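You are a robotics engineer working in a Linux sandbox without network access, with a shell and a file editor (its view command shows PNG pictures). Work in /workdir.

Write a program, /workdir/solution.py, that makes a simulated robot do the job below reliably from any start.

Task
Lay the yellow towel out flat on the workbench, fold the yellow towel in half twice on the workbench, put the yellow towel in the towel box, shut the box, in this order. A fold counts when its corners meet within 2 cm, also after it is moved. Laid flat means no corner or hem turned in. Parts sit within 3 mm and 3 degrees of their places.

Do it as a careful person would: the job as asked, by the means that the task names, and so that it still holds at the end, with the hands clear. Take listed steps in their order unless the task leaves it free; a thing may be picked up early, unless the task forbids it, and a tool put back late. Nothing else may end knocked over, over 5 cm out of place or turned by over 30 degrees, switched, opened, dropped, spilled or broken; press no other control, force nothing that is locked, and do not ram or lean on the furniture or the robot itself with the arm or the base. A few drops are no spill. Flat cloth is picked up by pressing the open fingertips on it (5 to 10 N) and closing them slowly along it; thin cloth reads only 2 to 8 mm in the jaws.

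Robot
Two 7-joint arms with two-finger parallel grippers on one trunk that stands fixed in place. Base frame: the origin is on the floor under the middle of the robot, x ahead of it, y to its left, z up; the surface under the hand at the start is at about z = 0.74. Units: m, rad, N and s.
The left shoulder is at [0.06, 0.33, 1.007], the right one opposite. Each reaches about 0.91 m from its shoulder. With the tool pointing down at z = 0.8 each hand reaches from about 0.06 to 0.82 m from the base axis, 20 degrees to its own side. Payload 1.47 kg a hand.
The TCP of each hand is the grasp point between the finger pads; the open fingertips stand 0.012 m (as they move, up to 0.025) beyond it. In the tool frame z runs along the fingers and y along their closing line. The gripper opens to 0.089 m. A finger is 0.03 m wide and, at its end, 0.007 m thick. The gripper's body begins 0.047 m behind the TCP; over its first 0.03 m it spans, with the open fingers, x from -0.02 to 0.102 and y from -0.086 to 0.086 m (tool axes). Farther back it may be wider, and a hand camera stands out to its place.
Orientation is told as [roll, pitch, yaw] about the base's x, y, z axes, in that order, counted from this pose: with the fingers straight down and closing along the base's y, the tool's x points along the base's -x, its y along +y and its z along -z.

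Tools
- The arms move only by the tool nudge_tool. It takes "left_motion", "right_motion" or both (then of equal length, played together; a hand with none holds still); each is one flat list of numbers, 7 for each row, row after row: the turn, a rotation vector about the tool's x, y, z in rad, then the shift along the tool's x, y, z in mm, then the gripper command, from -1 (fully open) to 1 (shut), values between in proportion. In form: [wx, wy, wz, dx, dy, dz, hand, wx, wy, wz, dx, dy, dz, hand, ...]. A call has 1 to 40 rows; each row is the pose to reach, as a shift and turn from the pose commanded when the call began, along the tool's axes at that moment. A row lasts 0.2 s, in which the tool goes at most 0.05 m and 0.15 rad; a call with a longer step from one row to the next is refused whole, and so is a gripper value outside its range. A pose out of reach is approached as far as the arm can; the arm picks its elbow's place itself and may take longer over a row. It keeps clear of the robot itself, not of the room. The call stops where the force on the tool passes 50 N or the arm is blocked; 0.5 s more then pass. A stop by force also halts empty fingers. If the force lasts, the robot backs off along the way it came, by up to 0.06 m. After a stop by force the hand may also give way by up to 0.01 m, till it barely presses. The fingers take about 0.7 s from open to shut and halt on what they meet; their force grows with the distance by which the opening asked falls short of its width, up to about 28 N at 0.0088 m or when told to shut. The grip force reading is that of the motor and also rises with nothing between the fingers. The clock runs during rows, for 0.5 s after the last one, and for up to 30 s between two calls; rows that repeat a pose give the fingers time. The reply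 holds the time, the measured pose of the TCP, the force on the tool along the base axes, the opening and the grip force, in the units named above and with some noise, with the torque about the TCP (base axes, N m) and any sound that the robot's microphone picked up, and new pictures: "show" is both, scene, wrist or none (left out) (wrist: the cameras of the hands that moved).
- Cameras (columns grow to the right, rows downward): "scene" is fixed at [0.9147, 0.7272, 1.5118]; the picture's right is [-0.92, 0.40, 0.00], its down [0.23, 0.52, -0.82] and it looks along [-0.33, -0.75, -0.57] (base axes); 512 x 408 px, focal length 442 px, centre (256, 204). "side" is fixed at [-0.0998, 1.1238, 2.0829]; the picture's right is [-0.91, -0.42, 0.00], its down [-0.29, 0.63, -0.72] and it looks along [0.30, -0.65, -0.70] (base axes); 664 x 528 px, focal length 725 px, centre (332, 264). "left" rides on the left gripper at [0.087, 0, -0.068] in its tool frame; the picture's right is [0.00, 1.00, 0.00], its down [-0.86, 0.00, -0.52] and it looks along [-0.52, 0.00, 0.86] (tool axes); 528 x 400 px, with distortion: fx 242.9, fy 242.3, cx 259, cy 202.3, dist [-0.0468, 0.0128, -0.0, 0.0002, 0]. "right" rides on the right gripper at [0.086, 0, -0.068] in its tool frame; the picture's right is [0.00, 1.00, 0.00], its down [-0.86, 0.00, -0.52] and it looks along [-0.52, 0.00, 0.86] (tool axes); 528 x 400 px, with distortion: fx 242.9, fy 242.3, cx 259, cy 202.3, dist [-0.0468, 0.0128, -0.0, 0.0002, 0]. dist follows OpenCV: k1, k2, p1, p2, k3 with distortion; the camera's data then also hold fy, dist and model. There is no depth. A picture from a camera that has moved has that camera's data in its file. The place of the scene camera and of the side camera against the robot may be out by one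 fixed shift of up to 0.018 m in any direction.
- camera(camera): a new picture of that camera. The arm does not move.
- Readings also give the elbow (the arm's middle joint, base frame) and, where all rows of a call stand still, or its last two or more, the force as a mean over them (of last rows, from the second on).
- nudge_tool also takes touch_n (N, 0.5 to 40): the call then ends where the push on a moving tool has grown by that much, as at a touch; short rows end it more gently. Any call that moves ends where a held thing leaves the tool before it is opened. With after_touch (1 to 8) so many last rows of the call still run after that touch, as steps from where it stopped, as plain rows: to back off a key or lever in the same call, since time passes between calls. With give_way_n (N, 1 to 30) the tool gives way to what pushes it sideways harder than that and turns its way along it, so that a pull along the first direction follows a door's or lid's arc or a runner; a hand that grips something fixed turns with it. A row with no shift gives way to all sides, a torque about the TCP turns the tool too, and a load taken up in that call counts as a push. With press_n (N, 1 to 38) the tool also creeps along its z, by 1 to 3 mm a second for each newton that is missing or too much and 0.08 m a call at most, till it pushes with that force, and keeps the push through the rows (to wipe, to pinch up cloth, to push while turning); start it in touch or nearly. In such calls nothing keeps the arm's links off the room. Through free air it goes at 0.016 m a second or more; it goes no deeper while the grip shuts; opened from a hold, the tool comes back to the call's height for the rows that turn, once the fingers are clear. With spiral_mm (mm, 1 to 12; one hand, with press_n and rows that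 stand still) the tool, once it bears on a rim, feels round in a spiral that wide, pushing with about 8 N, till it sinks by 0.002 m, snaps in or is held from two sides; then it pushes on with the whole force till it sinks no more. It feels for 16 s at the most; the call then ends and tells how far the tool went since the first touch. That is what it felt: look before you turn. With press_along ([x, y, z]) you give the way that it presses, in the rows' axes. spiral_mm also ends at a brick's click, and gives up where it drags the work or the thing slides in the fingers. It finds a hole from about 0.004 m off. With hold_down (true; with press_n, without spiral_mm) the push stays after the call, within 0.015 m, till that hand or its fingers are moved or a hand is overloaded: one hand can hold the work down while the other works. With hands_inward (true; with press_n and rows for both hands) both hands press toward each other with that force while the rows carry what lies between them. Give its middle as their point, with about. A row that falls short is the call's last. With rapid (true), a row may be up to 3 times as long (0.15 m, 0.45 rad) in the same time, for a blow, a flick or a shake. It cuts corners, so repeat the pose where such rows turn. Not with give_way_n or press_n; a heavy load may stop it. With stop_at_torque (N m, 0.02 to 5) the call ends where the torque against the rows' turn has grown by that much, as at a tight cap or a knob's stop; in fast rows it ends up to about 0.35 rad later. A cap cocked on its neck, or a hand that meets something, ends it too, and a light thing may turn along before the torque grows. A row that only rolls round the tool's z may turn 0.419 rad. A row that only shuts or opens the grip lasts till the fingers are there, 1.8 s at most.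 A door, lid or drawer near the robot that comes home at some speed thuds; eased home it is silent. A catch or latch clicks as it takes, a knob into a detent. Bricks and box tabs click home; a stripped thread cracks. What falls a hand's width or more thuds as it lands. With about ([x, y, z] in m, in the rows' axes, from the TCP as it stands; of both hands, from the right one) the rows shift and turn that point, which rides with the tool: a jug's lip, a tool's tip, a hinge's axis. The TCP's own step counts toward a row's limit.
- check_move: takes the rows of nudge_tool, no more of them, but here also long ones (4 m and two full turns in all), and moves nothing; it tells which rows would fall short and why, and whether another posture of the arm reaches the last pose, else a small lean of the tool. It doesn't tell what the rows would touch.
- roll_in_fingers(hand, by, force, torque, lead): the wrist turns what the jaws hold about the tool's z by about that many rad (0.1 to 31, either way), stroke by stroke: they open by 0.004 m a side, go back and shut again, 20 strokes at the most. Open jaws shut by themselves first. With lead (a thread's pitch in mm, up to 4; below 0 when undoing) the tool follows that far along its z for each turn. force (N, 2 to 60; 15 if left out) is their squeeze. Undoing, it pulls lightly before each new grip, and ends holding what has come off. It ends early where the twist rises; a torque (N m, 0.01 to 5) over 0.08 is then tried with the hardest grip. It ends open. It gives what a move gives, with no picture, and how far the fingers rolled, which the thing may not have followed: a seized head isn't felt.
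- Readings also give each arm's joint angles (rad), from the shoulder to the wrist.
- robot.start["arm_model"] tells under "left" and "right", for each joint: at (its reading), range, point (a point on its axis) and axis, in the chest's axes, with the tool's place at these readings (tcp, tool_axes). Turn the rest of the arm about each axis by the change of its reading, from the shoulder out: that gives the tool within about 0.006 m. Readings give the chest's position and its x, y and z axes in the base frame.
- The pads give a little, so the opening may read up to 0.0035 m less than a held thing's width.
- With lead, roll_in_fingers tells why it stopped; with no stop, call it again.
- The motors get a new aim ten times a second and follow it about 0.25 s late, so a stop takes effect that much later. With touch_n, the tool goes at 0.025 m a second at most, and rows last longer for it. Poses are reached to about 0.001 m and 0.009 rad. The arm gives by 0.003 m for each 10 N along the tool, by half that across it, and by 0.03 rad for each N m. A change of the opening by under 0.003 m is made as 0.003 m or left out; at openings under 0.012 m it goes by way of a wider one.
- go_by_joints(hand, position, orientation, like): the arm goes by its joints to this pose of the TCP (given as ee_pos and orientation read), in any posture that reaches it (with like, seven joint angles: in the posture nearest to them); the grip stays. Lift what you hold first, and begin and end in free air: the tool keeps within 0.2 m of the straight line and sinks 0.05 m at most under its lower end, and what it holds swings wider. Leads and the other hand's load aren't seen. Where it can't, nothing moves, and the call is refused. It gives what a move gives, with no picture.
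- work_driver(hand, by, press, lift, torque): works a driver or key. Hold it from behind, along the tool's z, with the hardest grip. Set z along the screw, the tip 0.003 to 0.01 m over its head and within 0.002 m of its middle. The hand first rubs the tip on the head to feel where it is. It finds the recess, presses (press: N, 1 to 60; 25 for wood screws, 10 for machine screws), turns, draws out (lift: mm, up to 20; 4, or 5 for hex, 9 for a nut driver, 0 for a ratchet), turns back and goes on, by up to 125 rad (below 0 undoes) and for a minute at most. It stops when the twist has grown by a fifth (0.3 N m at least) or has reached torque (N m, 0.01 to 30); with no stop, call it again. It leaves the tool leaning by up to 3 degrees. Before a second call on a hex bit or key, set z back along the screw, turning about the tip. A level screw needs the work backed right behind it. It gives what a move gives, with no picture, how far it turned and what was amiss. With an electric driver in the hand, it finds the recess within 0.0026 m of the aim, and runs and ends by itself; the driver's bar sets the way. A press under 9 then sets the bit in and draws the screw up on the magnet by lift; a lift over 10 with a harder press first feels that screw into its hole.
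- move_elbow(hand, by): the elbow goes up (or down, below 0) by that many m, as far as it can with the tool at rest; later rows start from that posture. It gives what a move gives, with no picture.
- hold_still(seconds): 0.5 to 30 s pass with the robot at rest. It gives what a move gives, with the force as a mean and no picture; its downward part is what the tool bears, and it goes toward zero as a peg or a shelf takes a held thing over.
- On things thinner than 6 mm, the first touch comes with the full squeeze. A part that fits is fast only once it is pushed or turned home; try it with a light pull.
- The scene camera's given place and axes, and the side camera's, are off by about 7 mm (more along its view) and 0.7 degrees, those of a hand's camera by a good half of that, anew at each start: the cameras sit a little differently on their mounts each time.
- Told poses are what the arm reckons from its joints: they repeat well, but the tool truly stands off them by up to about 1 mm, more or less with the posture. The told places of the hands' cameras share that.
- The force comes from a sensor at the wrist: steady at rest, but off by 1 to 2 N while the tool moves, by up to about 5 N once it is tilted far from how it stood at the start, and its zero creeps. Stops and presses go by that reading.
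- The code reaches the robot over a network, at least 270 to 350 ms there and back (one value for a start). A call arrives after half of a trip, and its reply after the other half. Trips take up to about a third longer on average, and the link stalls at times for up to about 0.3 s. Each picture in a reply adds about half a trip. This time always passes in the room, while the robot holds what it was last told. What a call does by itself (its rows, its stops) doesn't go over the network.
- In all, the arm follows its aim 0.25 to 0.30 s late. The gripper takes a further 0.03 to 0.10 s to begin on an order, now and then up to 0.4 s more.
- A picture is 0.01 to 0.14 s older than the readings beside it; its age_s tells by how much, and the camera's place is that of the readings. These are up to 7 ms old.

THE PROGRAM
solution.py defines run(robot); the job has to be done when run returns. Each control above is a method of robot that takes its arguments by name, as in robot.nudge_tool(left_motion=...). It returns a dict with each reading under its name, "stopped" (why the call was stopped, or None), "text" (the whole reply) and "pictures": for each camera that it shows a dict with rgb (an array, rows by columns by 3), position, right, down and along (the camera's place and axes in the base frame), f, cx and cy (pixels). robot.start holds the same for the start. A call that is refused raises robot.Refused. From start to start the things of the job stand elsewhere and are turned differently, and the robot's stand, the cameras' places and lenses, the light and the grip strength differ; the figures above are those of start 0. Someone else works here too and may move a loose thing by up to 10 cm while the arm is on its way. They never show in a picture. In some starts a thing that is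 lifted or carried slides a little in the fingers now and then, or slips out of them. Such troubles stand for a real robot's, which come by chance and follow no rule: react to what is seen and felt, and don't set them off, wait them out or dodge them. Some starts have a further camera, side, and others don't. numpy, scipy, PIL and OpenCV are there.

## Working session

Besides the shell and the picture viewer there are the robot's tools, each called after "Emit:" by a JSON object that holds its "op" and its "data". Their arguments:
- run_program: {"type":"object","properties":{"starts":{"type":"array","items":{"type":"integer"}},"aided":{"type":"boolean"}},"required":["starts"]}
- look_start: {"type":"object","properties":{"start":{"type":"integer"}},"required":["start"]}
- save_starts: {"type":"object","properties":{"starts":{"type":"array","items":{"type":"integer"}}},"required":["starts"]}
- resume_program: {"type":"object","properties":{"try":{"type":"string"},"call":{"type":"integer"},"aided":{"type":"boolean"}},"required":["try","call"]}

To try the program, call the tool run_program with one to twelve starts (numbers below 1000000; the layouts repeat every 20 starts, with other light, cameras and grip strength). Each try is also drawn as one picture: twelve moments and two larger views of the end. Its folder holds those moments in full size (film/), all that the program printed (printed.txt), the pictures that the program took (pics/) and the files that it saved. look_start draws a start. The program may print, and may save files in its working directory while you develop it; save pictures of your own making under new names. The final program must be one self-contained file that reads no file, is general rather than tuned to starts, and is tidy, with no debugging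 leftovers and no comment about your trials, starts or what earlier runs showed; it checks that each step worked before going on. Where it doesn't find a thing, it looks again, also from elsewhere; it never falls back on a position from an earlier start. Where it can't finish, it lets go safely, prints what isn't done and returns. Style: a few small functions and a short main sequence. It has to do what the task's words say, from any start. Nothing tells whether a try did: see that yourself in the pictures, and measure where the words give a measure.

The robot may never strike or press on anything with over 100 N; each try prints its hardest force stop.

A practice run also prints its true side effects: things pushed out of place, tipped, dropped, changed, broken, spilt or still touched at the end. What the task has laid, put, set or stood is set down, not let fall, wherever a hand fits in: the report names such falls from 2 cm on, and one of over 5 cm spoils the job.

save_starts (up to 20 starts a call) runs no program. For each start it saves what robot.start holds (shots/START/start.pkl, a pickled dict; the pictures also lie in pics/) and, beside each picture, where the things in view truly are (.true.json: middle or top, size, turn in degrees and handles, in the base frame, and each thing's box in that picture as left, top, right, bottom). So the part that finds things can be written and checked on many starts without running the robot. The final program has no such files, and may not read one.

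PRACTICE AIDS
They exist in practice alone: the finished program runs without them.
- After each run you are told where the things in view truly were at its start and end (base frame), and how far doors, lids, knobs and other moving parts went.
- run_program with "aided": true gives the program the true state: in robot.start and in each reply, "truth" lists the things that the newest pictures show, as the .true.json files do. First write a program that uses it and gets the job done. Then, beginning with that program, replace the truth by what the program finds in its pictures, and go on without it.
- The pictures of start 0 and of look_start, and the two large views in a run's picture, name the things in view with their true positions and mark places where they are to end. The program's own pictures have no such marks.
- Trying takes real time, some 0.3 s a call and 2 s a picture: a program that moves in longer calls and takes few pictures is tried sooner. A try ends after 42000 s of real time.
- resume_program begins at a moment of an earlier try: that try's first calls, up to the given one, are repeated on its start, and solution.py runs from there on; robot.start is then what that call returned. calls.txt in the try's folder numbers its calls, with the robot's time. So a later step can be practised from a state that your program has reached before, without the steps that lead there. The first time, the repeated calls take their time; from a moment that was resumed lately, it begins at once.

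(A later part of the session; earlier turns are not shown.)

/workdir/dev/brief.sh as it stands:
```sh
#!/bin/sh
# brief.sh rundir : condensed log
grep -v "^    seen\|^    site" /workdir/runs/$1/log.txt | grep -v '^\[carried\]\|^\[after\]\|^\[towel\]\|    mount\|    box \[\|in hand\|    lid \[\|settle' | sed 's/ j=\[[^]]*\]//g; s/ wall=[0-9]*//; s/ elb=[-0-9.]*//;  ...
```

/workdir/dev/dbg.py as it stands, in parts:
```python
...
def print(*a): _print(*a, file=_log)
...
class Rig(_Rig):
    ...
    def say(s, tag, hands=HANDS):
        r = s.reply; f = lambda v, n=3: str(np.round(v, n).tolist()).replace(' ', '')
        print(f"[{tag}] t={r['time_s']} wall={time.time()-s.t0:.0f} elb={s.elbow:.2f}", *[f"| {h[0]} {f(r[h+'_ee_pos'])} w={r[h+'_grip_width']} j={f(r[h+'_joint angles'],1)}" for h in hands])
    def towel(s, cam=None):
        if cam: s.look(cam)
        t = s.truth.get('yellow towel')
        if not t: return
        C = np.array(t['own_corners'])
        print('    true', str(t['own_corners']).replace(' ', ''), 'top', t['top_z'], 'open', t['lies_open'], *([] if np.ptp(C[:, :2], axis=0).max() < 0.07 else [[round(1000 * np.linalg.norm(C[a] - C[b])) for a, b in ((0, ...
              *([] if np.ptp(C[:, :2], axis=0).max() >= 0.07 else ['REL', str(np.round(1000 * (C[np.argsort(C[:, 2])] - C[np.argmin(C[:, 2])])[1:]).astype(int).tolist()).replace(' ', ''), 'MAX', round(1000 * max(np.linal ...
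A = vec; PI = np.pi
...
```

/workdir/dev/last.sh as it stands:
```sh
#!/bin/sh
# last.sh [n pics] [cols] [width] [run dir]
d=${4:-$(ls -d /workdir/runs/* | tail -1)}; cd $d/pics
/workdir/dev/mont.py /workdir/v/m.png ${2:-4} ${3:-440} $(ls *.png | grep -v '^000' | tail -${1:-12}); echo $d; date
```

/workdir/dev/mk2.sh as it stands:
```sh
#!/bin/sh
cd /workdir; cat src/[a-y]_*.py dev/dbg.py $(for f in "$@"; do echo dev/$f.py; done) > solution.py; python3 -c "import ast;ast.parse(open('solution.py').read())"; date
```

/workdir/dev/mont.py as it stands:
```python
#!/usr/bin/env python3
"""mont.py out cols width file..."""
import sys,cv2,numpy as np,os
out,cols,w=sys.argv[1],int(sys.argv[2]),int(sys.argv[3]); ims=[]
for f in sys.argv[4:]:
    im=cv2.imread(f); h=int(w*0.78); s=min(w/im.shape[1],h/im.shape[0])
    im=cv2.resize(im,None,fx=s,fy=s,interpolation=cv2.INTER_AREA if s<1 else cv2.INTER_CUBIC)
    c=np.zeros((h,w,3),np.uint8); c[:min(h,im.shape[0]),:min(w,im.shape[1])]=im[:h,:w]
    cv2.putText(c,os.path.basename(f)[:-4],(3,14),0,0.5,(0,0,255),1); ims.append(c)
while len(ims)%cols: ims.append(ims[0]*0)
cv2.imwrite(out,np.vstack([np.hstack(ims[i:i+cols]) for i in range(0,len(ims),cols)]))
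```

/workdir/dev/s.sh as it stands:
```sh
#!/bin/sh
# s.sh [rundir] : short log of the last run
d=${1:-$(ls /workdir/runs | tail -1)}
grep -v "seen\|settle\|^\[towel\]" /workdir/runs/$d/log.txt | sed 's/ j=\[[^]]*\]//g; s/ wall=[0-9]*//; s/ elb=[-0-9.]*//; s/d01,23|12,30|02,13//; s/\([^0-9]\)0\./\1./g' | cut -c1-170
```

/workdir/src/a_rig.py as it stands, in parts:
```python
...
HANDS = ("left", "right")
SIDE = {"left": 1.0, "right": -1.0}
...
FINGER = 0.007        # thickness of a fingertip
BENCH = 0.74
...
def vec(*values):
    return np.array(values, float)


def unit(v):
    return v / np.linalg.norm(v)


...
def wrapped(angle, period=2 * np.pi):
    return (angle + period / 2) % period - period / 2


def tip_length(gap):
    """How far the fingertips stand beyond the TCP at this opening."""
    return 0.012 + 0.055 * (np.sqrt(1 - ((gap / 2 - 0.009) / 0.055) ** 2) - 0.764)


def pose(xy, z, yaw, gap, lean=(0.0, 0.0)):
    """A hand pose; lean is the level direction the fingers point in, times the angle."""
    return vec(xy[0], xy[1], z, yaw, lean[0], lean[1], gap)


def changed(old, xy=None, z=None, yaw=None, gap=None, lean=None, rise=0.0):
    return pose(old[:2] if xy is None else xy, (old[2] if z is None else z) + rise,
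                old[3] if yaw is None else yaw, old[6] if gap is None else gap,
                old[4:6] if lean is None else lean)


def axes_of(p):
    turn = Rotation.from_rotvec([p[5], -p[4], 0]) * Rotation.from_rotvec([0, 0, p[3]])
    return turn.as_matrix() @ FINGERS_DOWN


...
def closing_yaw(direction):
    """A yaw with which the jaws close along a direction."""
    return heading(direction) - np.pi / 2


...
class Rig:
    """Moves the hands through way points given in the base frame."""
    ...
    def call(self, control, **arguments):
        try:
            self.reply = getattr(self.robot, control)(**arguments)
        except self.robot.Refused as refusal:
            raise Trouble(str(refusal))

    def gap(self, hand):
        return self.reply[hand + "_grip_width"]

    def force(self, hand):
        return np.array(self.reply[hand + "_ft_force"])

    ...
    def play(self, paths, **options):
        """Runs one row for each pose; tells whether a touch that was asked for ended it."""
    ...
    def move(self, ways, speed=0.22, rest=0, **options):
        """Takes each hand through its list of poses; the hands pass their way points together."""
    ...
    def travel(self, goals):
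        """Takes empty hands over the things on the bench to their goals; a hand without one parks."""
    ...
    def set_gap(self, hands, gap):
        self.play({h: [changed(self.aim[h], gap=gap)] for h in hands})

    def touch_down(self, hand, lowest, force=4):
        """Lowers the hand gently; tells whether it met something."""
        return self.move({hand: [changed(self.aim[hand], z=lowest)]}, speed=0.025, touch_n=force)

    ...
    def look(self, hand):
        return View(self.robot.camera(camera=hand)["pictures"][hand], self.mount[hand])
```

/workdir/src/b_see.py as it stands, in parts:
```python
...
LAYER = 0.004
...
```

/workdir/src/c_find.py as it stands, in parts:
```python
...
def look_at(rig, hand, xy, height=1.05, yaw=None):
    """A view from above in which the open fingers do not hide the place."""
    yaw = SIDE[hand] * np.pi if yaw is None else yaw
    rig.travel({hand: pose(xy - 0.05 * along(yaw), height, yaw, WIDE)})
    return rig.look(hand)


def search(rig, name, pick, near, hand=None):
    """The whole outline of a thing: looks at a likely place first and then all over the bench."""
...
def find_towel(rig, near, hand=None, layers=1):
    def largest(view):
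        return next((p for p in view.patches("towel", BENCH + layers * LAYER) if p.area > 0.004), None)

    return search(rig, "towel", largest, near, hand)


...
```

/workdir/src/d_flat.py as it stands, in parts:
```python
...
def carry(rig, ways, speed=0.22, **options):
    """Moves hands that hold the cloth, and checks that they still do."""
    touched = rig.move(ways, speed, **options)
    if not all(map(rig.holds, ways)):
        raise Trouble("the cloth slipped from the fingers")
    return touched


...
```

```bash
cd /workdir; sh dev/brief.sh 025_start4 | head -14; P=runs/025_start4/pics; python3 dev/top.py 2 .744 1500 520 700 $P/081_right.png $P/095_right.png $P/106_right.png $P/118_right.png; sed -n 61,81p runs/025_start4/calls.txt | cut -c1-150
```

```text
== shift_lid
    true [[.749,.092,.76],[.762,.235,.796],[.574,.162,.776],[.656,.002,.747]] top .799 open .32 [148, 182, 203, 130, 189, 261]
== trail left heap [.7  .12] c0@60
[pinched] t=72.0 | l [.698,.123,.784] w=.0112
    true [[.518,-.187,.746],[.52,-.098,.743],[.433,-.144,.743],[.361,-.216,.743]] top .811 open .25 [89, 102, 98, 160, 95, 198]
== trail right tip [ .5  -.18] c0@20
[pinched] t=96.3 | r [.501,-.176,.769] w=.0032
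    true [[.321,-.356,.761],[.423,-.141,.743],[.621,-.036,.743],[.589,-.131,.743]] top .773 open .43 [239, 100, 224, 350, 439, 166]
== spread (.61,-.14)f2.6 c3@28 (.31,-.37)f3.7 c0@13 len .375
[pinched] t=126.2 | l [.598,-.132,.773] w=.0052 | r [.326,-.35,.771] w=.004
[carried taut] t=134.8 | l [.52,-.016,1.061] w=.0052 | r [.52,-.391,1.06] w=.0032
    true [[.311,-.391,.75],[.414,-.169,.742],[.401,.082,.761],[.584,-.122,.747]] top .762 open .72 [245, 274, 252, 383, 482, 176]
== spread (.58,-.12)f1.0 c3@1 (.31,-.39)f2.5 c0@2 len .387
[pinched] t=162.2 | l [.562,-.123,.768] w=.0065 | r [.32,-.372,.771] w=.0059
61 149.9 s camera
62 155.3 s nudge_tool
63 157.4 s nudge_tool
64 159.4 s nudge_tool
65 162.2 s nudge_tool
66 167.8 s nudge_tool
67 169.5 s nudge_tool
68 172.5 s nudge_tool
69 176.0 s nudge_tool
70 177.5 s nudge_tool
71 184.0 s nudge_tool
72 184.3 s camera
73 189.4 s nudge_tool
74 191.5 s nudge_tool
75 193.6 s nudge_tool
76 196.4 s nudge_tool
77 199.2 s nudge_tool
78 202.3 s nudge_tool
79 203.8 s nudge_tool
80 209.4 s nudge_tool
81 209.7 s camera
```

View /workdir/v/m.png

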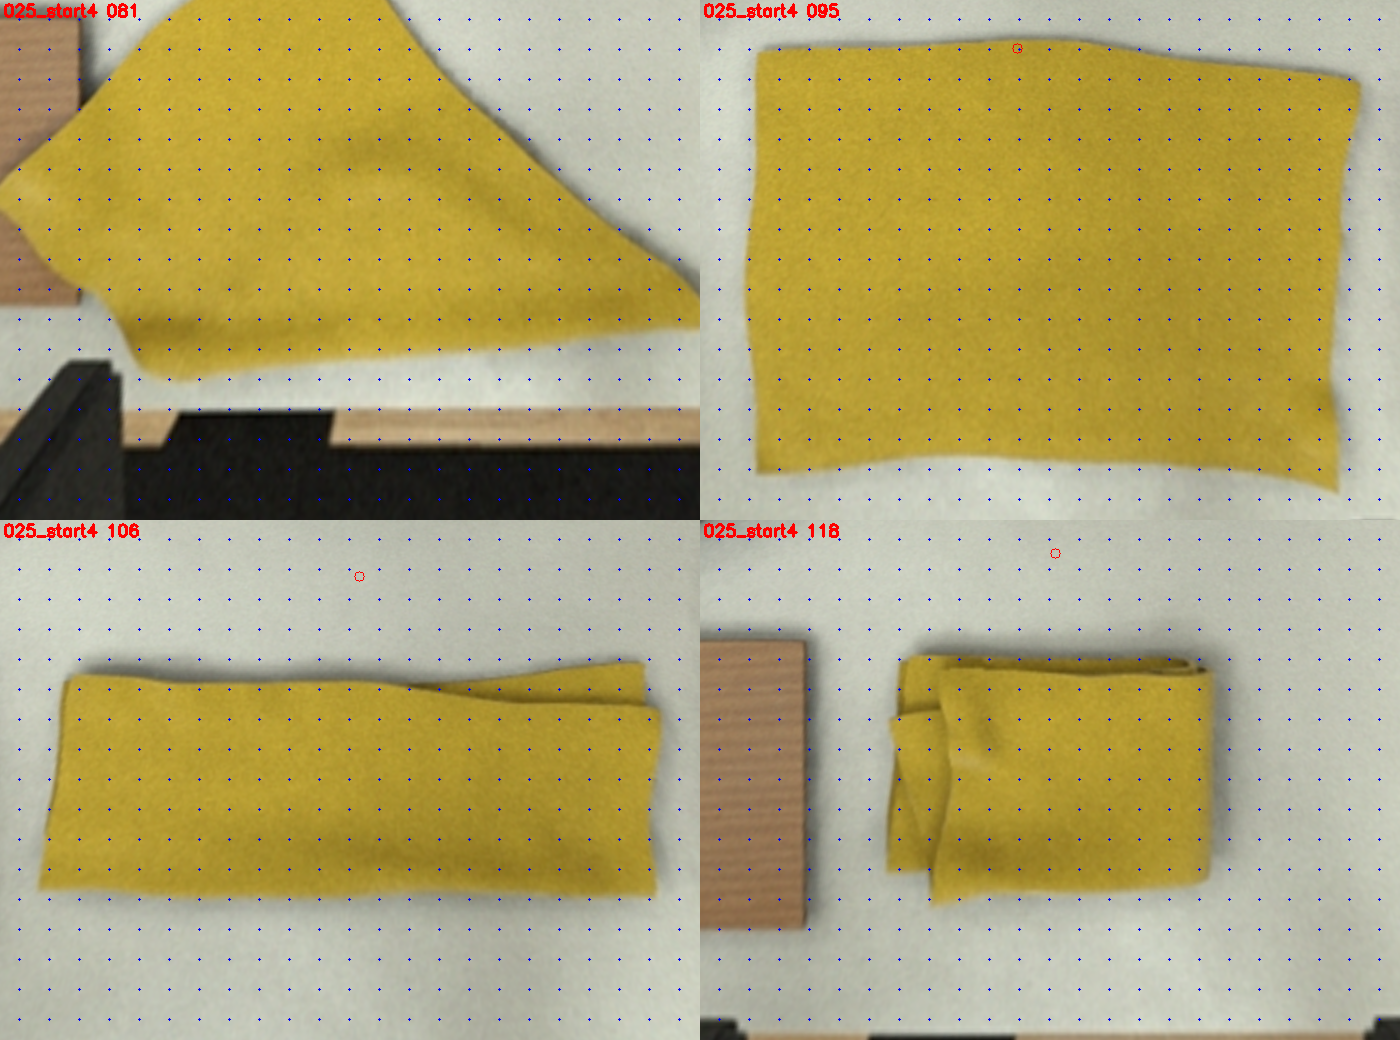

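```bash
cd /workdir
sed -n 44,66p runs/025_start1/calls.txt | tr '\n' ';'; ls runs/025_start1/pics | grep png | tr '\n' ' '; cat dev/h4.py dev/h5.py
```

```text
44 99.4 s nudge_tool;45 102.9 s nudge_tool;46 104.6 s nudge_tool;47 106.8 s nudge_tool;48 110.4 s nudge_tool;49 112.8 s nudge_tool;50 118.1 s nudge_tool;51 118.5 s camera;52 123.5 s nudge_tool;53 125.7 s nudge_tool;54 127.8 s nudge_tool;55 130.2 s nudge_tool;56 134.6 s nudge_tool;57 136.3 s nudge_tool;58 138.7 s nudge_tool;59 142.5 s nudge_tool;60 144.4 s nudge_tool;61 149.8 s nudge_tool;62 150.3 s camera;63 155.1 s nudge_tool;64 157.1 s nudge_tool;65 159.1 s nudge_tool;66 161.6 s nudge_tool;000_left.png 000_right.png 000_scene.png 000_side.png 003_right.png 005_right.png 007_right.png 010_right.png 012_right.png 015_right.png 017_left.png 020_left.png 022_left.png 025_left.png 027_left.png 029_left.png 041_right.png 052_right.png 068_right.png 082_right.png 094_right.png 104_right.png 107_right.png 119_right.png 121_right.png 124_right.png 128_right.png 133_right.png 135_right.png 137_right.png 139_right.png 144_right.png 148_right.png 150_right.png 153_right.png 155_right.png 157_left.png 160_right.png 164_right.png 168_right.png 171_right.png 173_right.png 175_right.png 179_right.png 183_right.png 185_right.png 189_right.png 
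def stepwise(side=False):
    _carry = carry
    def c2(rig, ways, *a, **k):
        for i in range(len(ways['right'])):
            _carry(rig, {h: [w[i]] for h, w in ways.items()}, *a, **k); rig.towel('right')
            if side: rig.look('scene')
    globals()['carry'] = c2
    _ep = edge_pinch
    def ep(rig, *a, **k):
        r = _ep(rig, *a, **k); rig.towel('right'); return r
    globals()['edge_pinch'] = ep

def setup(robot):
    rig = Rig(robot); site = Site.__new__(Site)
    rig.look('scene'); b = rig.truth['towel box']; site.box = A(*(b.get('top') or b['centre'])[:2], 0); rig.aside['right'] = site.box[1]
    t = rig.towel('right')
    return rig, site, np.array(t['centre'][:2]), np.array(t['own_corners'])

def run(robot):
    rig, site, c, C = setup(robot)
    quad = check_folded(rig, c, TOWEL * (1, 0.5), 2)
    quad = fold_across(rig, quad, 1 if C[:, 0].mean() > c[0] else -1)
    stepwise(True)
    stow(rig, site, quad); rig.towel('right')
    look_at(rig, 'right', site.box[:2], 0.95, -1.5 * PI); rig.towel()

def edge_pinch(rig, edge, inward, depth, layers, bundle=None):
    pin = vec(*(edge + depth * inward), BENCH + layers * LAYER - 0.0007)
    yaw = -np.pi + wrapped(closing_yaw(inward), np.pi)

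    def at(gap):
        tilt = min(0.48, np.arcsin((pin[2] - BENCH - 0.001) / (gap + FINGER)))
        p = pose((0, 0), 0, yaw, gap, inward * tilt)
        p[:3] = pin - vec(*(inward * np.cos(tilt)), np.sin(tilt)) * gap / 2 - axes_of(p)[:, 2] * tip_length(gap)
        return p

    closing = [at(gap) for gap in np.linspace(depth + 0.007, bundle or 0.012 + 0.003 * layers, 8)]
    rig.travel({"right": changed(closing[0], rise=0.024)})
    rig.move({"right": closing[:1]}, speed=0.03, rest=1)
    print('  down', rig.force('right'), overreach('right', closing[0]), overreach('right', closing[-1])); rig.towel('right')
    rig.play({"right": closing[1:] + [changed(closing[-1], gap=0)]})
    rig.say('pinched', ['right']); rig.towel('right')
    return changed(rig.aim["right"], lean=(0, 0))

def stow(rig, site, quad):
    across = unit(quad[0] + quad[3] - quad[1] - quad[2])
    held = edge_pinch(rig, (quad[0] + quad[3]) / 2, -across, 0.05, 4, 0.026)
    carry(rig, {"right": [changed(held, xy=held[:2] - shift * across, z=z) for shift, z in ((0.02, 0.82), (0.12, 0.94), (0.12, 1.02))]}, 0.15)
    ahead, yaw = along(site.box[2]), site.box[2] - 1.5 * np.pi
    way = [pose(site.box[:2] + x * ahead, z, yaw, 0) for x, z in ((-0.092, 1.02), (-0.092, 0.935), (-0.04, 0.90), (0.015, 0.845), (0.048, 0.80), (0.05, 0.785))]
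    carry(rig, {"right": way[:1]}, 0.18, rest=2)
    carry(rig, {"right": way[1:]}, 0.1)
    print('  F', rig.force('right'))
    rig.play({"right": [changed(way[-1], xy=way[-1][:2] + (gap - 0.012) / 2 * ahead, gap=gap) for gap in np.linspace(0.012, 0.052, 7)]})
    print('  F', rig.force('right')); rig.towel('right')
    rig.move({"right": [changed(rig.aim["right"], rise=0.05)]}, speed=0.06)

def run(robot):
    rig, site, c, C = setup(robot)
    quad = check_folded(rig, c, TOWEL / 2, 4)
    _carry = carry
    def c2(rig, ways, *a, **k):
        _carry(rig, ways, *a, **k); rig.towel('right')
    globals()['carry'] = c2
    stow(rig, site, quad); rig.towel('right')
    look_at(rig, 'right', site.box[:2], 0.95, -1.5 * PI); rig.towel()
```

```bash
cd /workdir; python3 dev/top.py 2 .744 1500 520 700 runs/025_start1/pics/082_right.png runs/025_start1/pics/094_right.png
cat > dev/k1.py <<'E'
exec(open('/workdir/dev/h4.py').read().split('def run')[0]) if False else None
def run(robot):
    rig = Rig(robot); rig.say('start'); print(rig.aim)
    rig.towel('left'); rig.look('right')
    rig.set_gap(HANDS, 0.02); rig.towel('left'); rig.look('right')
    out = {h: unit(A(-1, SIDE[h] * 0.8)) for h in HANDS}
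    z = BENCH + 0.005 + tip_length(0.02)
    rig.move({h: [changed(rig.aim[h], z=z), changed(rig.aim[h], z=z, xy=rig.aim[h][:2] + 0.04 * out[h])] for h in HANDS}, speed=0.04)
    rig.towel('left'); rig.look('right'); print(rig.force('left'), rig.force('right'))
    rig.move({h: [changed(rig.aim[h], rise=0.07)] for h in HANDS})
    rig.towel('left'); rig.look('right')
    rig.aside['right'] = -0.55
    find_towel(rig, A(.45, -.16), 'right')
E
sh dev/mk2.sh k1
```

```text
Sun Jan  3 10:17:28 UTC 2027
```

View /workdir/v/m.png

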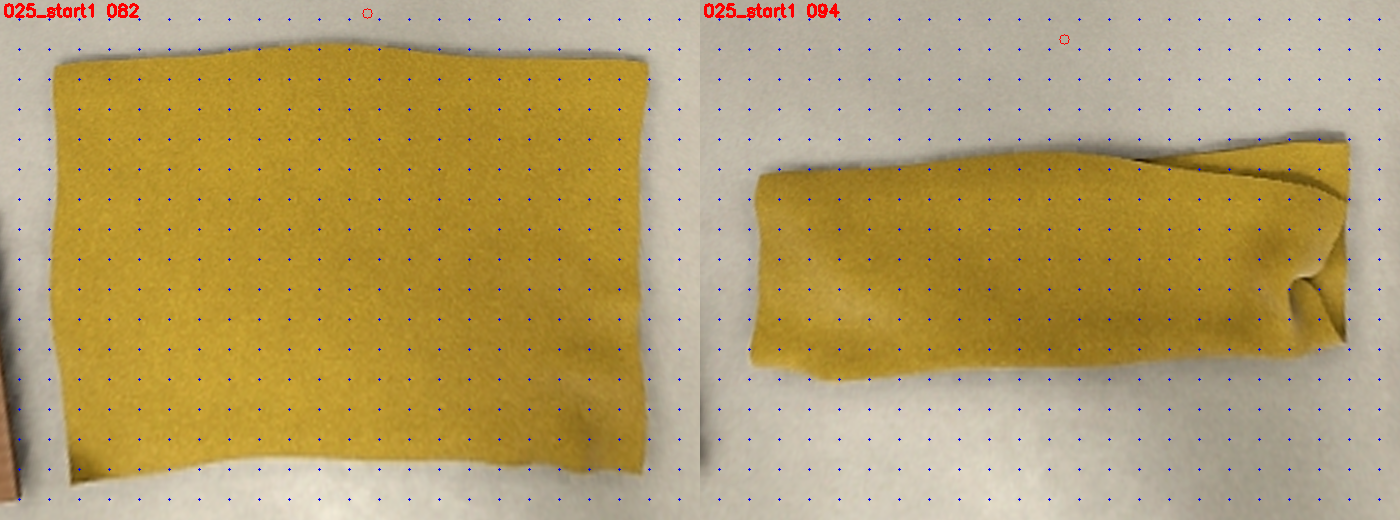

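Emit:
{"op": "resume_program", "data": {"try": "025_start1", "call": 59, "aided": true}}

```text
start 1: the program ran to its end; ended at 158 s after 13 calls; force stops 0; side effects: none; picture: runs/026_start1/film.png
truly, at the start (base frame, m): yellow towel middle [0.69, 0.242, 0.762], its own corners [[0.717, 0.187, 0.76], [0.795, 0.307, 0.796], [0.594, 0.331, 0.776], [0.592, 0.151, 0.747]], 33% lying open; workbench top [0.597, -0.195, 0.74], turned -90.0 degrees; towel box top [0.417, -0.535, 0.745], turned -90.0 degrees; towel box lid middle [0.366, 0.204, 0.757], turned 8.0 degrees; drip tray middle [0.69, 0.238, 0.754], turned -90.0 degrees; towel box middle [0.417, -0.535, 0.767], turned -90.0 degrees
truly, at the end (base frame, m): yellow towel middle [0.43, -0.161, 0.743], its own corners [[0.285, -0.361, 0.752], [0.562, -0.364, 0.743], [0.566, 0.035, 0.743], [0.297, 0.028, 0.759]], 100% lying open; workbench top [0.597, -0.195, 0.74], turned -90.0 degrees; towel box top [0.417, -0.535, 0.745], turned -90.0 degrees; towel box lid middle [0.366, 0.204, 0.757], turned 8.0 degrees
```

```bash
cd /workdir; sh dev/s.sh; sh dev/last.sh 9 3 500
```

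```text
[start] t=142.5 | l [.33,.003,.775] w=.0044 | r [.329,-.329,.777] w=.0024
{'left': array([.3295, .0029, .775 , .789 , .0014, .0057, .    ]), 'right': array([ .329 , -.3287,  .7766, -3.9292, -.0021, -.0064,  .    ])}
    true [[.329,-.329,.752],[.582,-.352,.743],[.578,.048,.743],[.333,.005,.75]] top .766 open .98 [254, 249, 400, 334, 452, 435]
    true [[.322,-.33,.755],[.582,-.352,.743],[.578,.048,.743],[.338,.001,.749]] top .762 open .99 [261, 245, 400, 331, 457, 429]
    true [[.292,-.357,.757],[.562,-.364,.743],[.566,.035,.743],[.308,.024,.745]] top .757 open 1.0 [270, 258, 399, 382, 478, 464]
[-.1 -2.4  1.3] [.8 1.7 1.6]
    true [[.285,-.361,.752],[.562,-.364,.743],[.566,.035,.743],[.297,.028,.759]] top .759 open 1.0 [277, 270, 399, 389, 486, 473]
    true [[.285,-.361,.752],[.562,-.364,.743],[.566,.035,.743],[.297,.028,.759]] top .759 open 1.0 [277, 270, 399, 389, 486, 473]
/workdir/runs/026_start1
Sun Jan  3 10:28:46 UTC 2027
```

View /workdir/v/m.png

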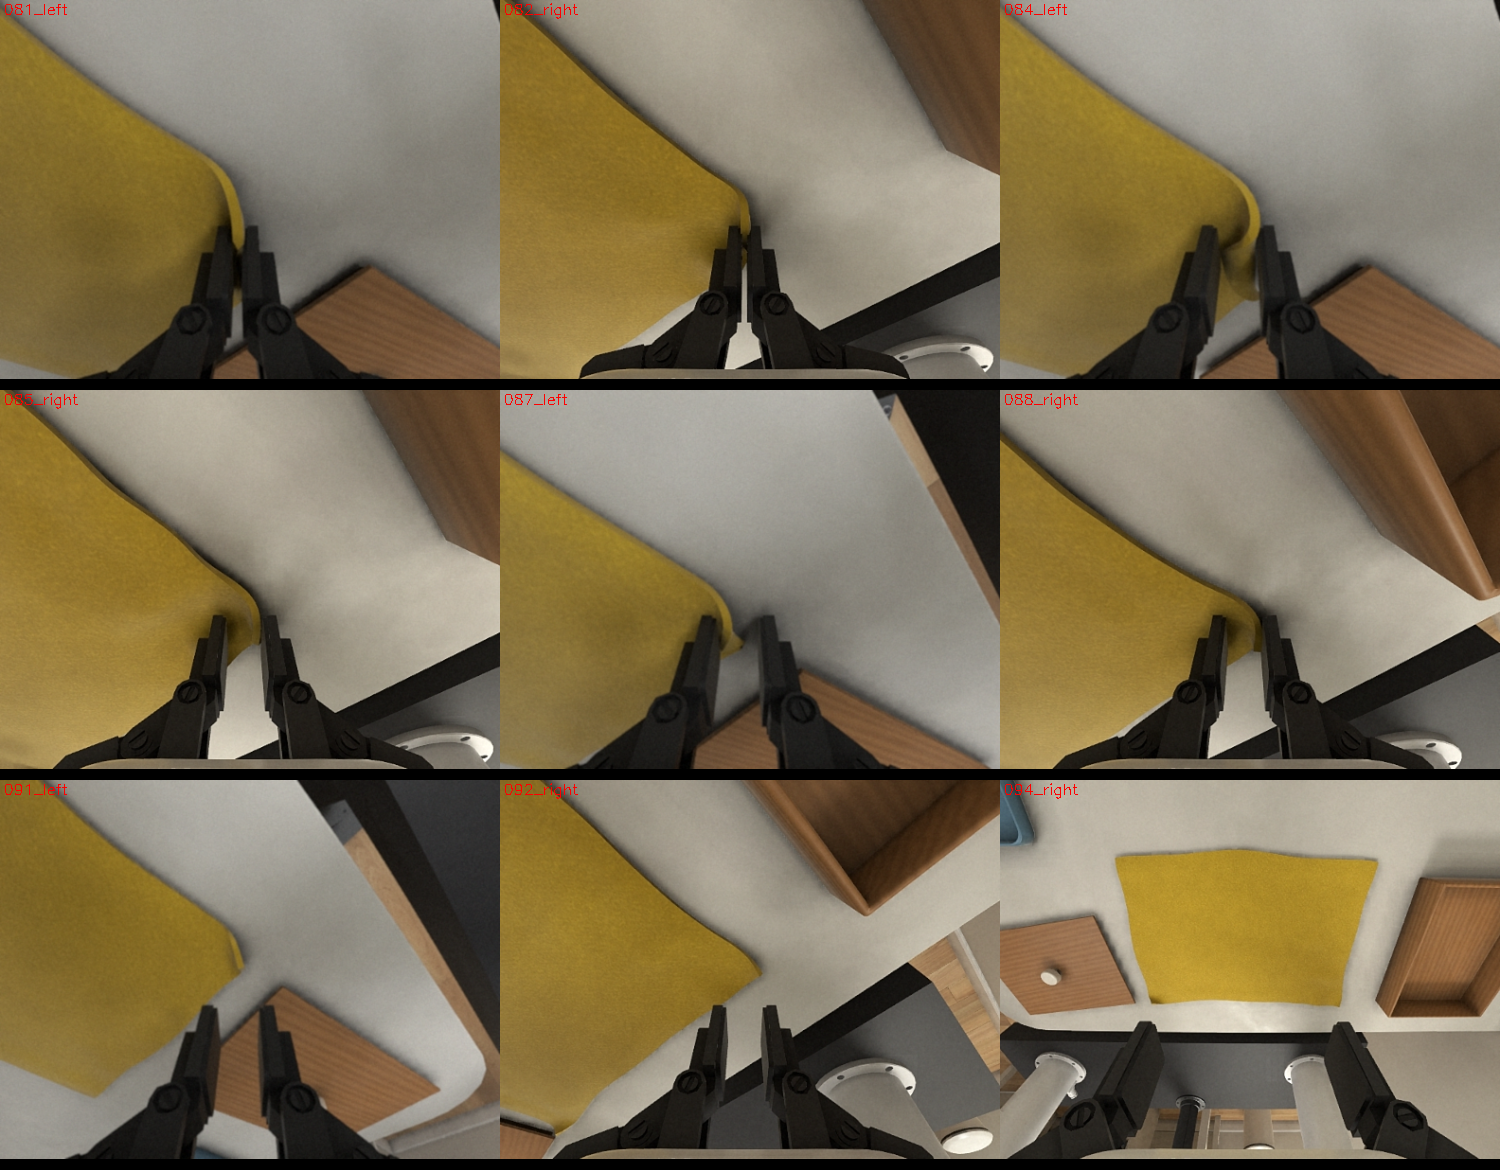

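```bash
cd /workdir; cat > dev/k1.py <<'E'
def run(robot):
    rig = Rig(robot); rig.aside['right'] = -0.55
    C = np.array(rig.towel('right')['own_corners'])
    tip = C[3, :2]; inw = unit(A(1, -1)); yaw = 0.789; h = 'left'
    zc = BENCH + tip_length(0.01)
    def shot(tag):
        rig.move({h: [changed(rig.aim[h], z=0.83)]}); print(tag); return np.array(rig.towel(h)['own_corners'])[3, :2]
    # 1: press on the tip
    rig.travel({h: pose(tip + 0.006 * inw, 0.81, yaw, 0.01), 'right': rig.aim['right']})
    rig.towel(h)
    rig.touch_down(h, zc - 0.004, 8); rig.say('press', [h]); print(rig.force(h)); rig.call('hold_still', seconds=3); rig.towel(h)
    tip = shot('after press')
    # 2: press 15 mm inside, hard
    rig.move({h: [pose(tip + 0.018 * inw, 0.81, yaw, 0.01)]})
    rig.touch_down(h, zc - 0.008, 20); rig.say('press', [h]); print(rig.force(h)); rig.call('hold_still', seconds=3); rig.towel(h)
    tip = shot('after press 2')
    # 3: iron outward while the other hand pins
    rig.travel({h: pose(tip + 0.05 * inw, 0.81, yaw, 0.01), 'right': pose(tip + A(0.12, -0.22), 0.80, -PI, 0.01)})
    rig.touch_down('right', zc - 0.004, 8)
    rig.touch_down(h, zc - 0.004, 2); rig.say('press', [h]); print(rig.force(h))
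    rig.move({h: [changed(rig.aim[h], xy=tip - 0.02 * inw)]}, speed=0.04); rig.towel(h); print(rig.force(h))
    tip = shot('after iron')
    rig.move({'right': [changed(rig.aim['right'], z=.85)]})
    find_towel(rig, A(.45, -.16), 'right')
E
sh dev/mk2.sh k1; tail -1 runs/026_start1/calls.txt
```

```text
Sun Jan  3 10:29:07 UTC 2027
72 158.1 s camera
```

Emit:
{"op": "resume_program", "data": {"try": "025_start1", "call": 62, "aided": true}}

```text
start 1: the program ran to its end; ended at 199 s after 24 calls; force stops 0; side effects: none; picture: runs/027_start1/film.png
truly, at the start (base frame, m): yellow towel middle [0.69, 0.242, 0.762], its own corners [[0.717, 0.187, 0.76], [0.795, 0.307, 0.796], [0.594, 0.331, 0.776], [0.592, 0.151, 0.747]], 33% lying open; workbench top [0.597, -0.195, 0.74], turned -90.0 degrees; towel box top [0.417, -0.535, 0.745], turned -90.0 degrees; towel box lid middle [0.366, 0.204, 0.757], turned 8.0 degrees; drip tray middle [0.69, 0.238, 0.754], turned -90.0 degrees; towel box middle [0.417, -0.535, 0.767], turned -90.0 degrees
truly, at the end (base frame, m): yellow towel middle [0.436, -0.146, 0.743], its own corners [[0.303, -0.332, 0.747], [0.58, -0.342, 0.743], [0.547, 0.053, 0.743], [0.277, 0.03, 0.751]], 96% lying open; workbench top [0.597, -0.195, 0.74], turned -90.0 degrees; towel box top [0.417, -0.535, 0.745], turned -90.0 degrees; towel box lid middle [0.366, 0.204, 0.757], turned 8.0 degrees
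```

```bash
cd /workdir; sh dev/s.sh; sh dev/last.sh 8 4 400
```

```text
    true [[.308,-.348,.748],[.582,-.352,.743],[.578,.048,.743],[.308,.028,.759]] top .759 open 1.0 [274, 271, 400, 376, 479, 469]
    true [[.308,-.348,.748],[.582,-.352,.743],[.578,.048,.743],[.308,.028,.759]] top .759 open 1.0 [274, 271, 400, 376, 479, 469]
[press] t=160.0 | l [.313,.023,.768] w=.0095
[-1.1  .7  3.6]
    true [[.308,-.348,.748],[.582,-.352,.743],[.578,.048,.743],[.307,.03,.741]] top .752 open 1.0 [274, 272, 400, 378, 479, 471]
after press
    true [[.308,-.348,.748],[.582,-.352,.743],[.578,.048,.743],[.305,.031,.752]] top .752 open 1.0 [274, 274, 400, 379, 479, 473]
[press] t=170.8 | l [.319,.018,.769] w=.0095
[-1.2  .4  4.5]
    true [[.308,-.348,.748],[.582,-.352,.743],[.578,.048,.743],[.305,.031,.743]] top .752 open 1.0 [274, 274, 400, 379, 479, 473]
after press 2
    true [[.308,-.348,.748],[.582,-.352,.743],[.578,.048,.743],[.304,.031,.751]] top .752 open 1.0 [274, 275, 400, 379, 479, 473]
[press] t=186.0 | l [.34,-.004,.769] w=.0095
[. . 2.]
    true [[.303,-.332,.748],[.58,-.342,.743],[.546,.052,.743],[.275,.057,.742]] top .752 open .96 [277, 271, 395, 390, 454, 502]
[ .3 -1.6  1.7]
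after iron
    true [[.303,-.332,.748],[.58,-.342,.743],[.547,.053,.743],[.277,.029,.751]] top .753 open .95 [277, 271, 396, 362, 456, 479]
    true [[.303,-.332,.747],[.58,-.342,.743],[.547,.053,.743],[.277,.03,.751]] top .751 open .96 [277, 271, 396, 363, 456, 480]
/workdir/runs/027_start1
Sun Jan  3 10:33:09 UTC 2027
```

View /workdir/v/m.png

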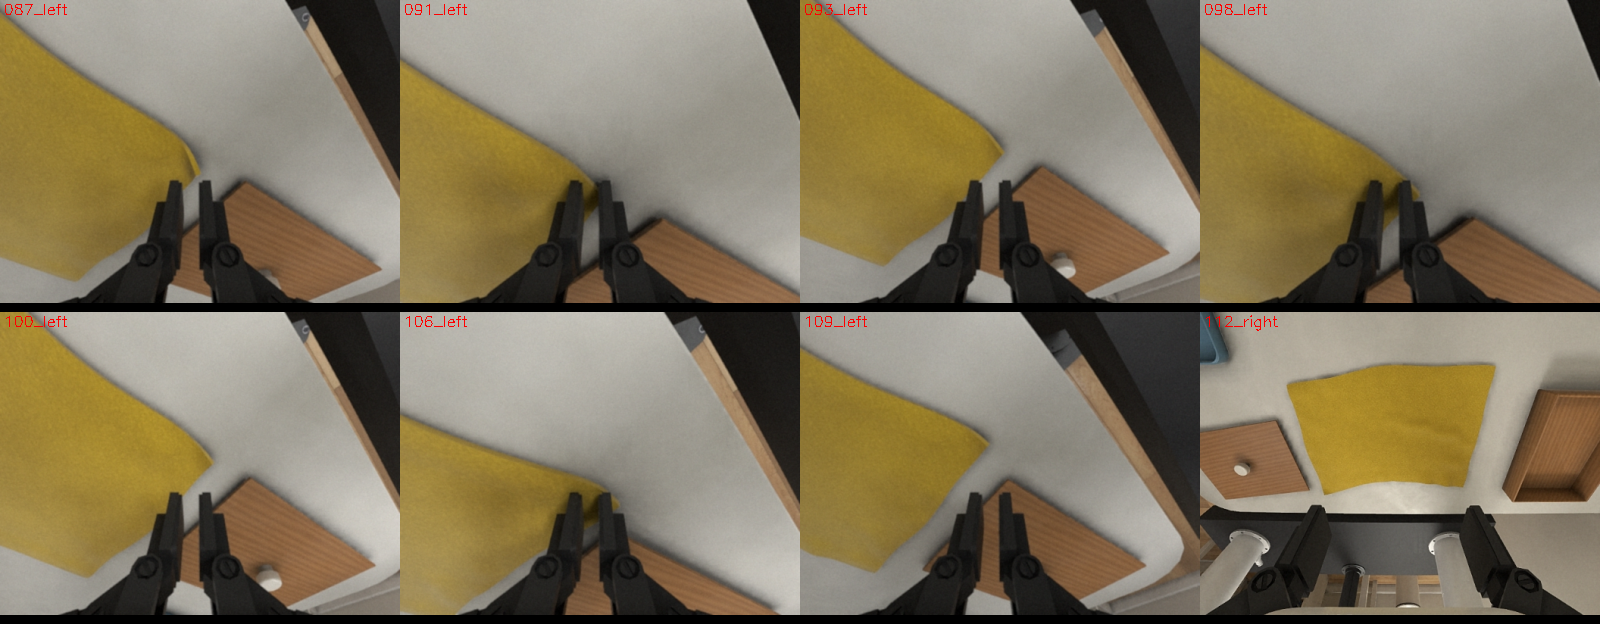

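```bash
cd /workdir
cat > dev/f1stat.py <<'E'
import sys,ast,re,numpy as np
f=lambda v:str(np.round(1000*np.array(v)).astype(int).tolist()).replace(' ','')
for d in sys.argv[1:]:
    import os
    p=d+'/log.txt' if os.path.exists(d+'/log.txt') else d+'/printed.txt'
    L=open(p).read().split('\n'); T=lambda l:np.array(ast.literal_eval(re.search(r'\[\[.*?\]\]',l).group(0)))
    for i,l in enumerate(L):
        if l.startswith('== fold_lengthwise'):
            a=next((T(x) for x in L[i::-1] if x.startswith('    true [[')),None)
            j=next((k for k in range(i,len(L)) if L[k].startswith('    true [[')),None)
            if a is None or j is None or any('RECOVER' in x for x in L[i:j]): print(d[5:],'recover', [x[:70] for x in L[i:j] if 'Trying' in x]); continue
            b=T(L[j]); w=[re.findall(r'w=([0-9.]+)',x) for x in L[i:j] if x.startswith(('[pinched','[carried'))]
            ids=[np.argmax(a[:,:2]@w_) for w_ in ((-1,1),(-1,-1),(1,-1),(1,1))]; a=a[ids]; b=b[ids]
            x=float(re.findall(r'l \[([0-9.]+)',[x for x in L[i:j] if x.startswith('[carried')][-1])[0])
            way=1 if b[:,0].mean()>x else -1
            top,bot=(b[[3,2]],b[[0,1]]) if way>0 else (b[[0,1]],b[[3,2]])
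            print(d[5:],'way',way,'w',f([[float(v) for v in q] for q in (w[0],w[-1])]),'top-bot L',f((top[0]-bot[0])*(way,1,1)),'R',f((top[1]-bot[1])*(way,1,1)),'len',f(way*(np.vstack([top,bot])[:,0]-x)))
E
python3 dev/f1stat.py runs/017_* runs/025_*
```

```text
017_start0 way -1 w [[6,7],[6,4]] top-bot L [1,14,7] R [38,11,6] len [136,124,135,86]
017_start12 way -1 w [[6,4],[6,4]] top-bot L [8,5,8] R [4,8,8] len [136,136,128,132]
017_start17 way 1 w [[5,5],[5,5]] top-bot L [6,5,10] R [7,6,1] len [136,130,130,123]
017_start3 recover ['Trying again: the fingers found no cloth']
017_start3 way -1 w [[6,7],[6,6]] top-bot L [4,2,13] R [8,5,0] len [133,126,129,118]
025_start0 way 1 w [[4,8],[4,8]] top-bot L [7,1,3] R [-20,2,8] len [138,110,131,130]
025_start1 way 1 w [[6,3],[4,3]] top-bot L [59,38,-2] R [-41,3,4] len [119,103,60,144]
025_start10 recover ['Trying again: the fingers found no cloth']
025_start10 recover ['Trying again: the fingers found no cloth']
025_start10 recover ['Trying again: the fingers found no cloth']
025_start10 recover ['Trying again: the fingers found no cloth']
025_start10 recover ['Trying again: stopped in row 3 (right hand): the held thing left the t']
025_start10 way -1 w [[5,4],[2,3]] top-bot L [80,24,-2] R [-29,9,21] len [120,124,40,153]
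025_start13 way 1 w [[6,4],[3,4]] top-bot L [31,10,8] R [-20,-2,11] len [122,122,91,142]
025_start13 recover ['Trying again: the fingers found no cloth']
025_start13 recover ['Trying again: stopped in row 3 (right hand): the held thing left the t']
025_start13 recover ['Trying again: the fingers found no cloth']
025_start13 way 1 w [[7,4],[6,4]] top-bot L [22,20,0] R [7,20,10] len [126,110,104,103]
025_start13 way -1 w [[6,6],[6,4]] top-bot L [22,-7,5] R [-31,-5,12] len [138,112,116,143]
025_start14 recover ['Trying again: the fingers found no cloth']
025_start14 recover ['Trying again: the fingers found no cloth']
025_start14 way -1 w [[5,7],[4,6]] top-bot L [21,-6,-5] R [-15,31,14] len [139,125,118,140]
025_start14 way 1 w [[5,5],[5,4]] top-bot L [-32,18,5] R [-24,58,18] len [124,127,156,151]
025_start16 way 1 w [[5,6],[4,4]] top-bot L [-29,6,6] R [7,3,10] len [120,137,149,130]
025_start16 recover ['Trying again: the fingers found no cloth']
025_start16 recover ['Trying again: the fingers found no cloth']
025_start16 way -1 w [[6,7],[6,4]] top-bot L [7,-1,6] R [-3,25,10] len [136,127,129,130]
025_start16 way -1 w [[6,6],[6,6]] top-bot L [10,-7,6] R [-33,1,22] len [134,110,124,143]
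025_start2 way 1 w [[7,3],[4,3]] top-bot L [8,-1,5] R [-27,2,14] len [136,113,128,140]
025_start4 way 1 w [[4,5],[4,5]] top-bot L [5,-10,4] R [-30,-7,5] len [136,110,131,140]
025_start5 way -1 w [[4,8],[3,7]] top-bot L [1,-4,8] R [-17,39,7] len [124,120,123,137]
025_start5 way -1 w [[8,7],[8,3]] top-bot L [41,-4,-1] R [-8,51,8] len [138,138,97,146]
025_start5 way -1 w [[7,8],[4,3]] top-bot L [24,2,0] R [-39,8,17] len [132,95,108,134]
025_start5 way 1 w [[8,4],[4,4]] top-bot L [15,3,7] R [-29,-7,12] len [125,115,110,144]
025_start5 way 1 w [[4,4],[4,3]] top-bot L [49,39,0] R [-30,6,14] len [122,119,73,149]
025_start6 way -1 w [[6,5],[6,4]] top-bot L [44,-3,10] R [39,9,0] len [131,119,87,80]
025_start6 recover ['Trying again: the fingers found no cloth']
025_start6 recover ['Trying again: the fingers found no cloth']
025_start6 way 1 w [[7,7],[3,6]] top-bot L [24,18,15] R [-27,-5,5] len [134,113,110,140]
025_start6 recover []
025_start7 way -1 w [[3,7],[2,4]] top-bot L [68,16,0] R [-16,54,12] len [117,135,49,151]
025_start7 way 1 w [[7,4],[6,4]] top-bot L [0,8,9] R [-27,2,10] len [126,117,126,144]
025_start7 way -1 w [[6,7],[6,4]] top-bot L [3,8,6] R [6,8,4] len [128,136,125,130]
025_start8 way -1 w [[6,7],[4,4]] top-bot L [-17,0,10] R [9,4,5] len [124,133,141,124]
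025_start8 way 1 w [[7,7],[7,3]] top-bot L [6,-4,7] R [-24,-6,2] len [133,113,127,137]
025_start8 way -1 w [[3,6],[2,5]] top-bot L [37,22,0] R [-15,5,2] len [130,125,93,140]
025_start8 way -1 w [[3,7],[2,4]] top-bot L [32,2,0] R [-10,8,6] len [124,129,92,139]
025_start8 way 1 w [[6,6],[6,6]] top-bot L [25,10,10] R [-26,-8,6] len [138,123,113,149]
025_start8 way 1 w [[6,6],[6,3]] top-bot L [74,10,0] R [-33,13,9] len [135,102,61,135]
025_start8 way -1 w [[3,6],[2,5]] top-bot L [42,47,-5] R [-15,17,17] len [126,128,84,143]
```

```bash
cd /workdir; cat > dev/kx.py <<'E'
F = lambda v: str(np.round(1000 * np.array(v)).astype(int).tolist()).replace(' ', '')
def corners(rig, cam='right', tag=''):
    rig.look(cam); C = np.array(rig.truth['yellow towel']['own_corners'])
    if not hasattr(rig, 'ids'): rig.ids = [np.argmax(C[:, :2] @ w) for w in ((-1, 1), (-1, -1), (1, -1), (1, 1))]
    C = C[rig.ids]
    print(f'{tag:12s} t={rig.reply["time_s"]:.0f}', F(C - (0, 0, .743)), 'L', F(C[0] - C[3]), 'R', F(C[1] - C[2]), 'top', F(rig.truth['yellow towel']['top_z'] - .746), 'w', F([rig.gap(h) for h in HANDS]), 'Fz', [round(rig.force(h)[2], 1) for h in HANDS]); return C
def scoop(rig, edges, depth, layers, bundle=None, sink=0.0007):
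    ways = {}
    for hand, (edge, inward, yaw0) in edges.items():
        pin = vec(*(edge + depth * inward), BENCH + layers * LAYER - sink)
        yaw = yaw0 + wrapped(closing_yaw(inward) - yaw0, np.pi)
        def at(gap):
            tilt = min(0.48, np.arcsin((pin[2] - BENCH - 0.001) / (gap + FINGER)))
            p = pose((0, 0), 0, yaw, gap, inward * tilt)
            p[:3] = pin - vec(*(inward * np.cos(tilt)), np.sin(tilt)) * gap / 2 - axes_of(p)[:, 2] * tip_length(gap)
            return p
        ways[hand] = [at(gap) for gap in np.linspace(depth + 0.007, bundle or 0.011 + 0.0037 * layers, 8)]
    rig.travel({h: changed(w[0], rise=0.024) for h, w in ways.items()})
    rig.move({h: w[:1] for h, w in ways.items()}, speed=0.03, rest=1)
    corners(rig, tag='down')
    rig.play({h: w[1:] + [changed(w[-1], gap=0)] for h, w in ways.items()})
    return {h: changed(rig.aim[h], lean=(0, 0)) for h in ways}
def drag(rig, moves, layers, force=2, gap=0.01):
    zc = BENCH + tip_length(gap) + layers * LAYER
    rig.travel({h: pose(xy, zc + 0.02, SIDE[h] * PI / 2, gap) for h, (xy, d) in moves.items()})
    for h in moves: rig.touch_down(h, zc - 0.006, force)
    print('   drag z', [F(rig.aim[h][2] - BENCH - tip_length(gap)) for h in moves], [rig.force(h) for h in moves])
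    rig.move({h: [changed(rig.aim[h], xy=xy + d)] for h, (xy, d) in moves.items()}, speed=0.04, rest=1)
    corners(rig, tag='dragged')
    rig.move({h: [changed(rig.aim[h], rise=0.03)] for h in moves}, speed=0.06)
E
cat > dev/k1.py <<'E'
def run(robot):
    rig = Rig(robot); rig.aside['right'] = -0.55
    C = corners(rig); X = A(1, 0); Y = A(0, 1); d = 0.032
    near = {'left': C[0, :2] - 0.02 * Y, 'right': C[1, :2] + 0.02 * Y}; far = {'left': C[3, :2] - 0.025 * Y, 'right': C[2, :2] + 0.025 * Y}
    start = scoop(rig, {h: (near[h], X, SIDE[h] * PI / 2) for h in HANDS}, d, 1)
    corners(rig, 'left', 'pinched'); rig.look('right')
    end = {h: changed(start[h], xy=far[h] - (d + 0.002) * X, z=0.785) for h in HANDS}
    arc = ((0.06, 0.035), (0.42, 0.095), (0.6, 0.095), (0.97, 0.02), (1, 0))
    way = lambda a: {h: [changed(start[h] + (end[h] - start[h]) * s, rise=r) for s, r in a] for h in HANDS}
    carry(rig, way(arc[:2]), 0.15); corners(rig, 'left', 'up'); rig.look('right')
    carry(rig, way(arc[2:]), 0.15); corners(rig, 'left', 'over'); rig.look('right')
    rig.set_gap(HANDS, 0.04); corners(rig, 'left', 'open'); rig.look('right')
    rig.move({h: [changed(end[h], xy=end[h][:2] + 0.05 * X, gap=0.04)] for h in HANDS}, speed=0.06)
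    corners(rig, 'left', 'wiped'); rig.look('right')
    look_at(rig, 'right', A(.5, -.16)); C = corners(rig, tag='look')
    drag(rig, {'left': (C[0, :2] + A(-.025, -.025), A(0.015, 0)), 'right': (C[1, :2] + A(-.025, .025), A(-.015, 0))}, 2)
    look_at(rig, 'right', A(.5, -.16)); C = corners(rig, tag='look')
E
sh dev/mk2.sh kx k1
```

```text
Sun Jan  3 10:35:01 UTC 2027
```

Emit:
{"op": "resume_program", "data": {"try": "025_start1", "call": 62, "aided": true}}

```text
start 1: the program ran to its end; ended at 206 s after 31 calls; force stops 0; side effects: none; picture: runs/028_start1/film.png
truly, at the start (base frame, m): yellow towel middle [0.69, 0.242, 0.762], its own corners [[0.717, 0.187, 0.76], [0.795, 0.307, 0.796], [0.594, 0.331, 0.776], [0.592, 0.151, 0.747]], 33% lying open; workbench top [0.597, -0.195, 0.74], turned -90.0 degrees; towel box top [0.417, -0.535, 0.745], turned -90.0 degrees; towel box lid middle [0.366, 0.204, 0.757], turned 8.0 degrees; drip tray middle [0.69, 0.238, 0.754], turned -90.0 degrees; towel box middle [0.417, -0.535, 0.767], turned -90.0 degrees
truly, at the end (base frame, m): yellow towel middle [0.52, -0.145, 0.747], its own corners [[0.573, -0.348, 0.758], [0.562, -0.352, 0.743], [0.592, 0.047, 0.743], [0.601, 0.043, 0.749]], 52% lying open; workbench top [0.597, -0.195, 0.74], turned -90.0 degrees; towel box top [0.417, -0.535, 0.745], turned -90.0 degrees; towel box lid middle [0.366, 0.204, 0.757], turned 8.0 degrees
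```

```bash
cd /workdir; sh dev/s.sh | grep -v '^\[carried'; d=$(ls -d runs/* | tail -1); cd $d/pics; /workdir/dev/mont.py /workdir/v/m.png 4 400 $(ls *.png | grep -v '^000' | tail -13 | sed 12d)
```

```text
             t=150 [[308,28,16],[308,-348,5],[582,-352,0],[578,48,0]] L [-270,-20,16] R [-274,4,5] top 13 w [89,89] Fz [np.float64(.0), np.float64(.1)]
down         t=158 [[304,28,10],[308,-348,3],[582,-352,0],[578,48,0]] L [-274,-20,10] R [-274,4,3] top 7 w [39,39] Fz [np.float64(2.8), np.float64(2.1)]
pinched      t=166 [[329,24,13],[333,-347,0],[582,-352,0],[575,49,0]] L [-246,-25,13] R [-249,5,0] top 17 w [7,6] Fz [np.float64(2.5), np.float64(3.5)]
up           t=170 [[417,30,115],[421,-347,101],[581,-352,0],[575,49,0]] L [-158,-19,115] R [-160,5,101] top 118 w [7,6] Fz [np.float64(.1), np.float64(.0)]
over         t=173 [[542,38,29],[546,-344,15],[577,-351,0],[576,49,0]] L [-34,-11,29] R [-31,7,15] top 32 w [7,6] Fz [np.float64(.3), np.float64(.2)]
open         t=176 [[561,34,46],[558,-333,54],[577,-351,0],[576,48,0]] L [-15,-14,46] R [-19,18,54] top 51 w [40,40] Fz [np.float64(.1), np.float64(-.1)]
wiped        t=179 [[585,44,8],[587,-347,17],[577,-351,0],[576,48,0]] L [9,-4,8] R [10,4,17] top 16 w [40,40] Fz [np.float64(.3), np.float64(-.2)]
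look         t=185 [[585,44,8],[587,-347,17],[577,-351,0],[576,48,0]] L [9,-4,8] R [10,4,17] top 16 w [89,89] Fz [np.float64(.1), np.float64(-.8)]
   drag z ['9', '9'] [array([-.4, -.1,  1.3]), array([ .3, -.3,  1.7])]
dragged      t=198 [[601,45,5],[573,-346,12],[561,-351,0],[591,48,0]] L [10,-3,5] R [12,5,12] top 15 w [10,10] Fz [np.float64(2.2), np.float64(2.1)]
look         t=205 [[601,43,6],[573,-348,15],[562,-352,0],[592,47,0]] L [9,-4,6] R [11,4,15] top 15 w [89,89] Fz [np.float64(-.1), np.float64(-.1)]
```

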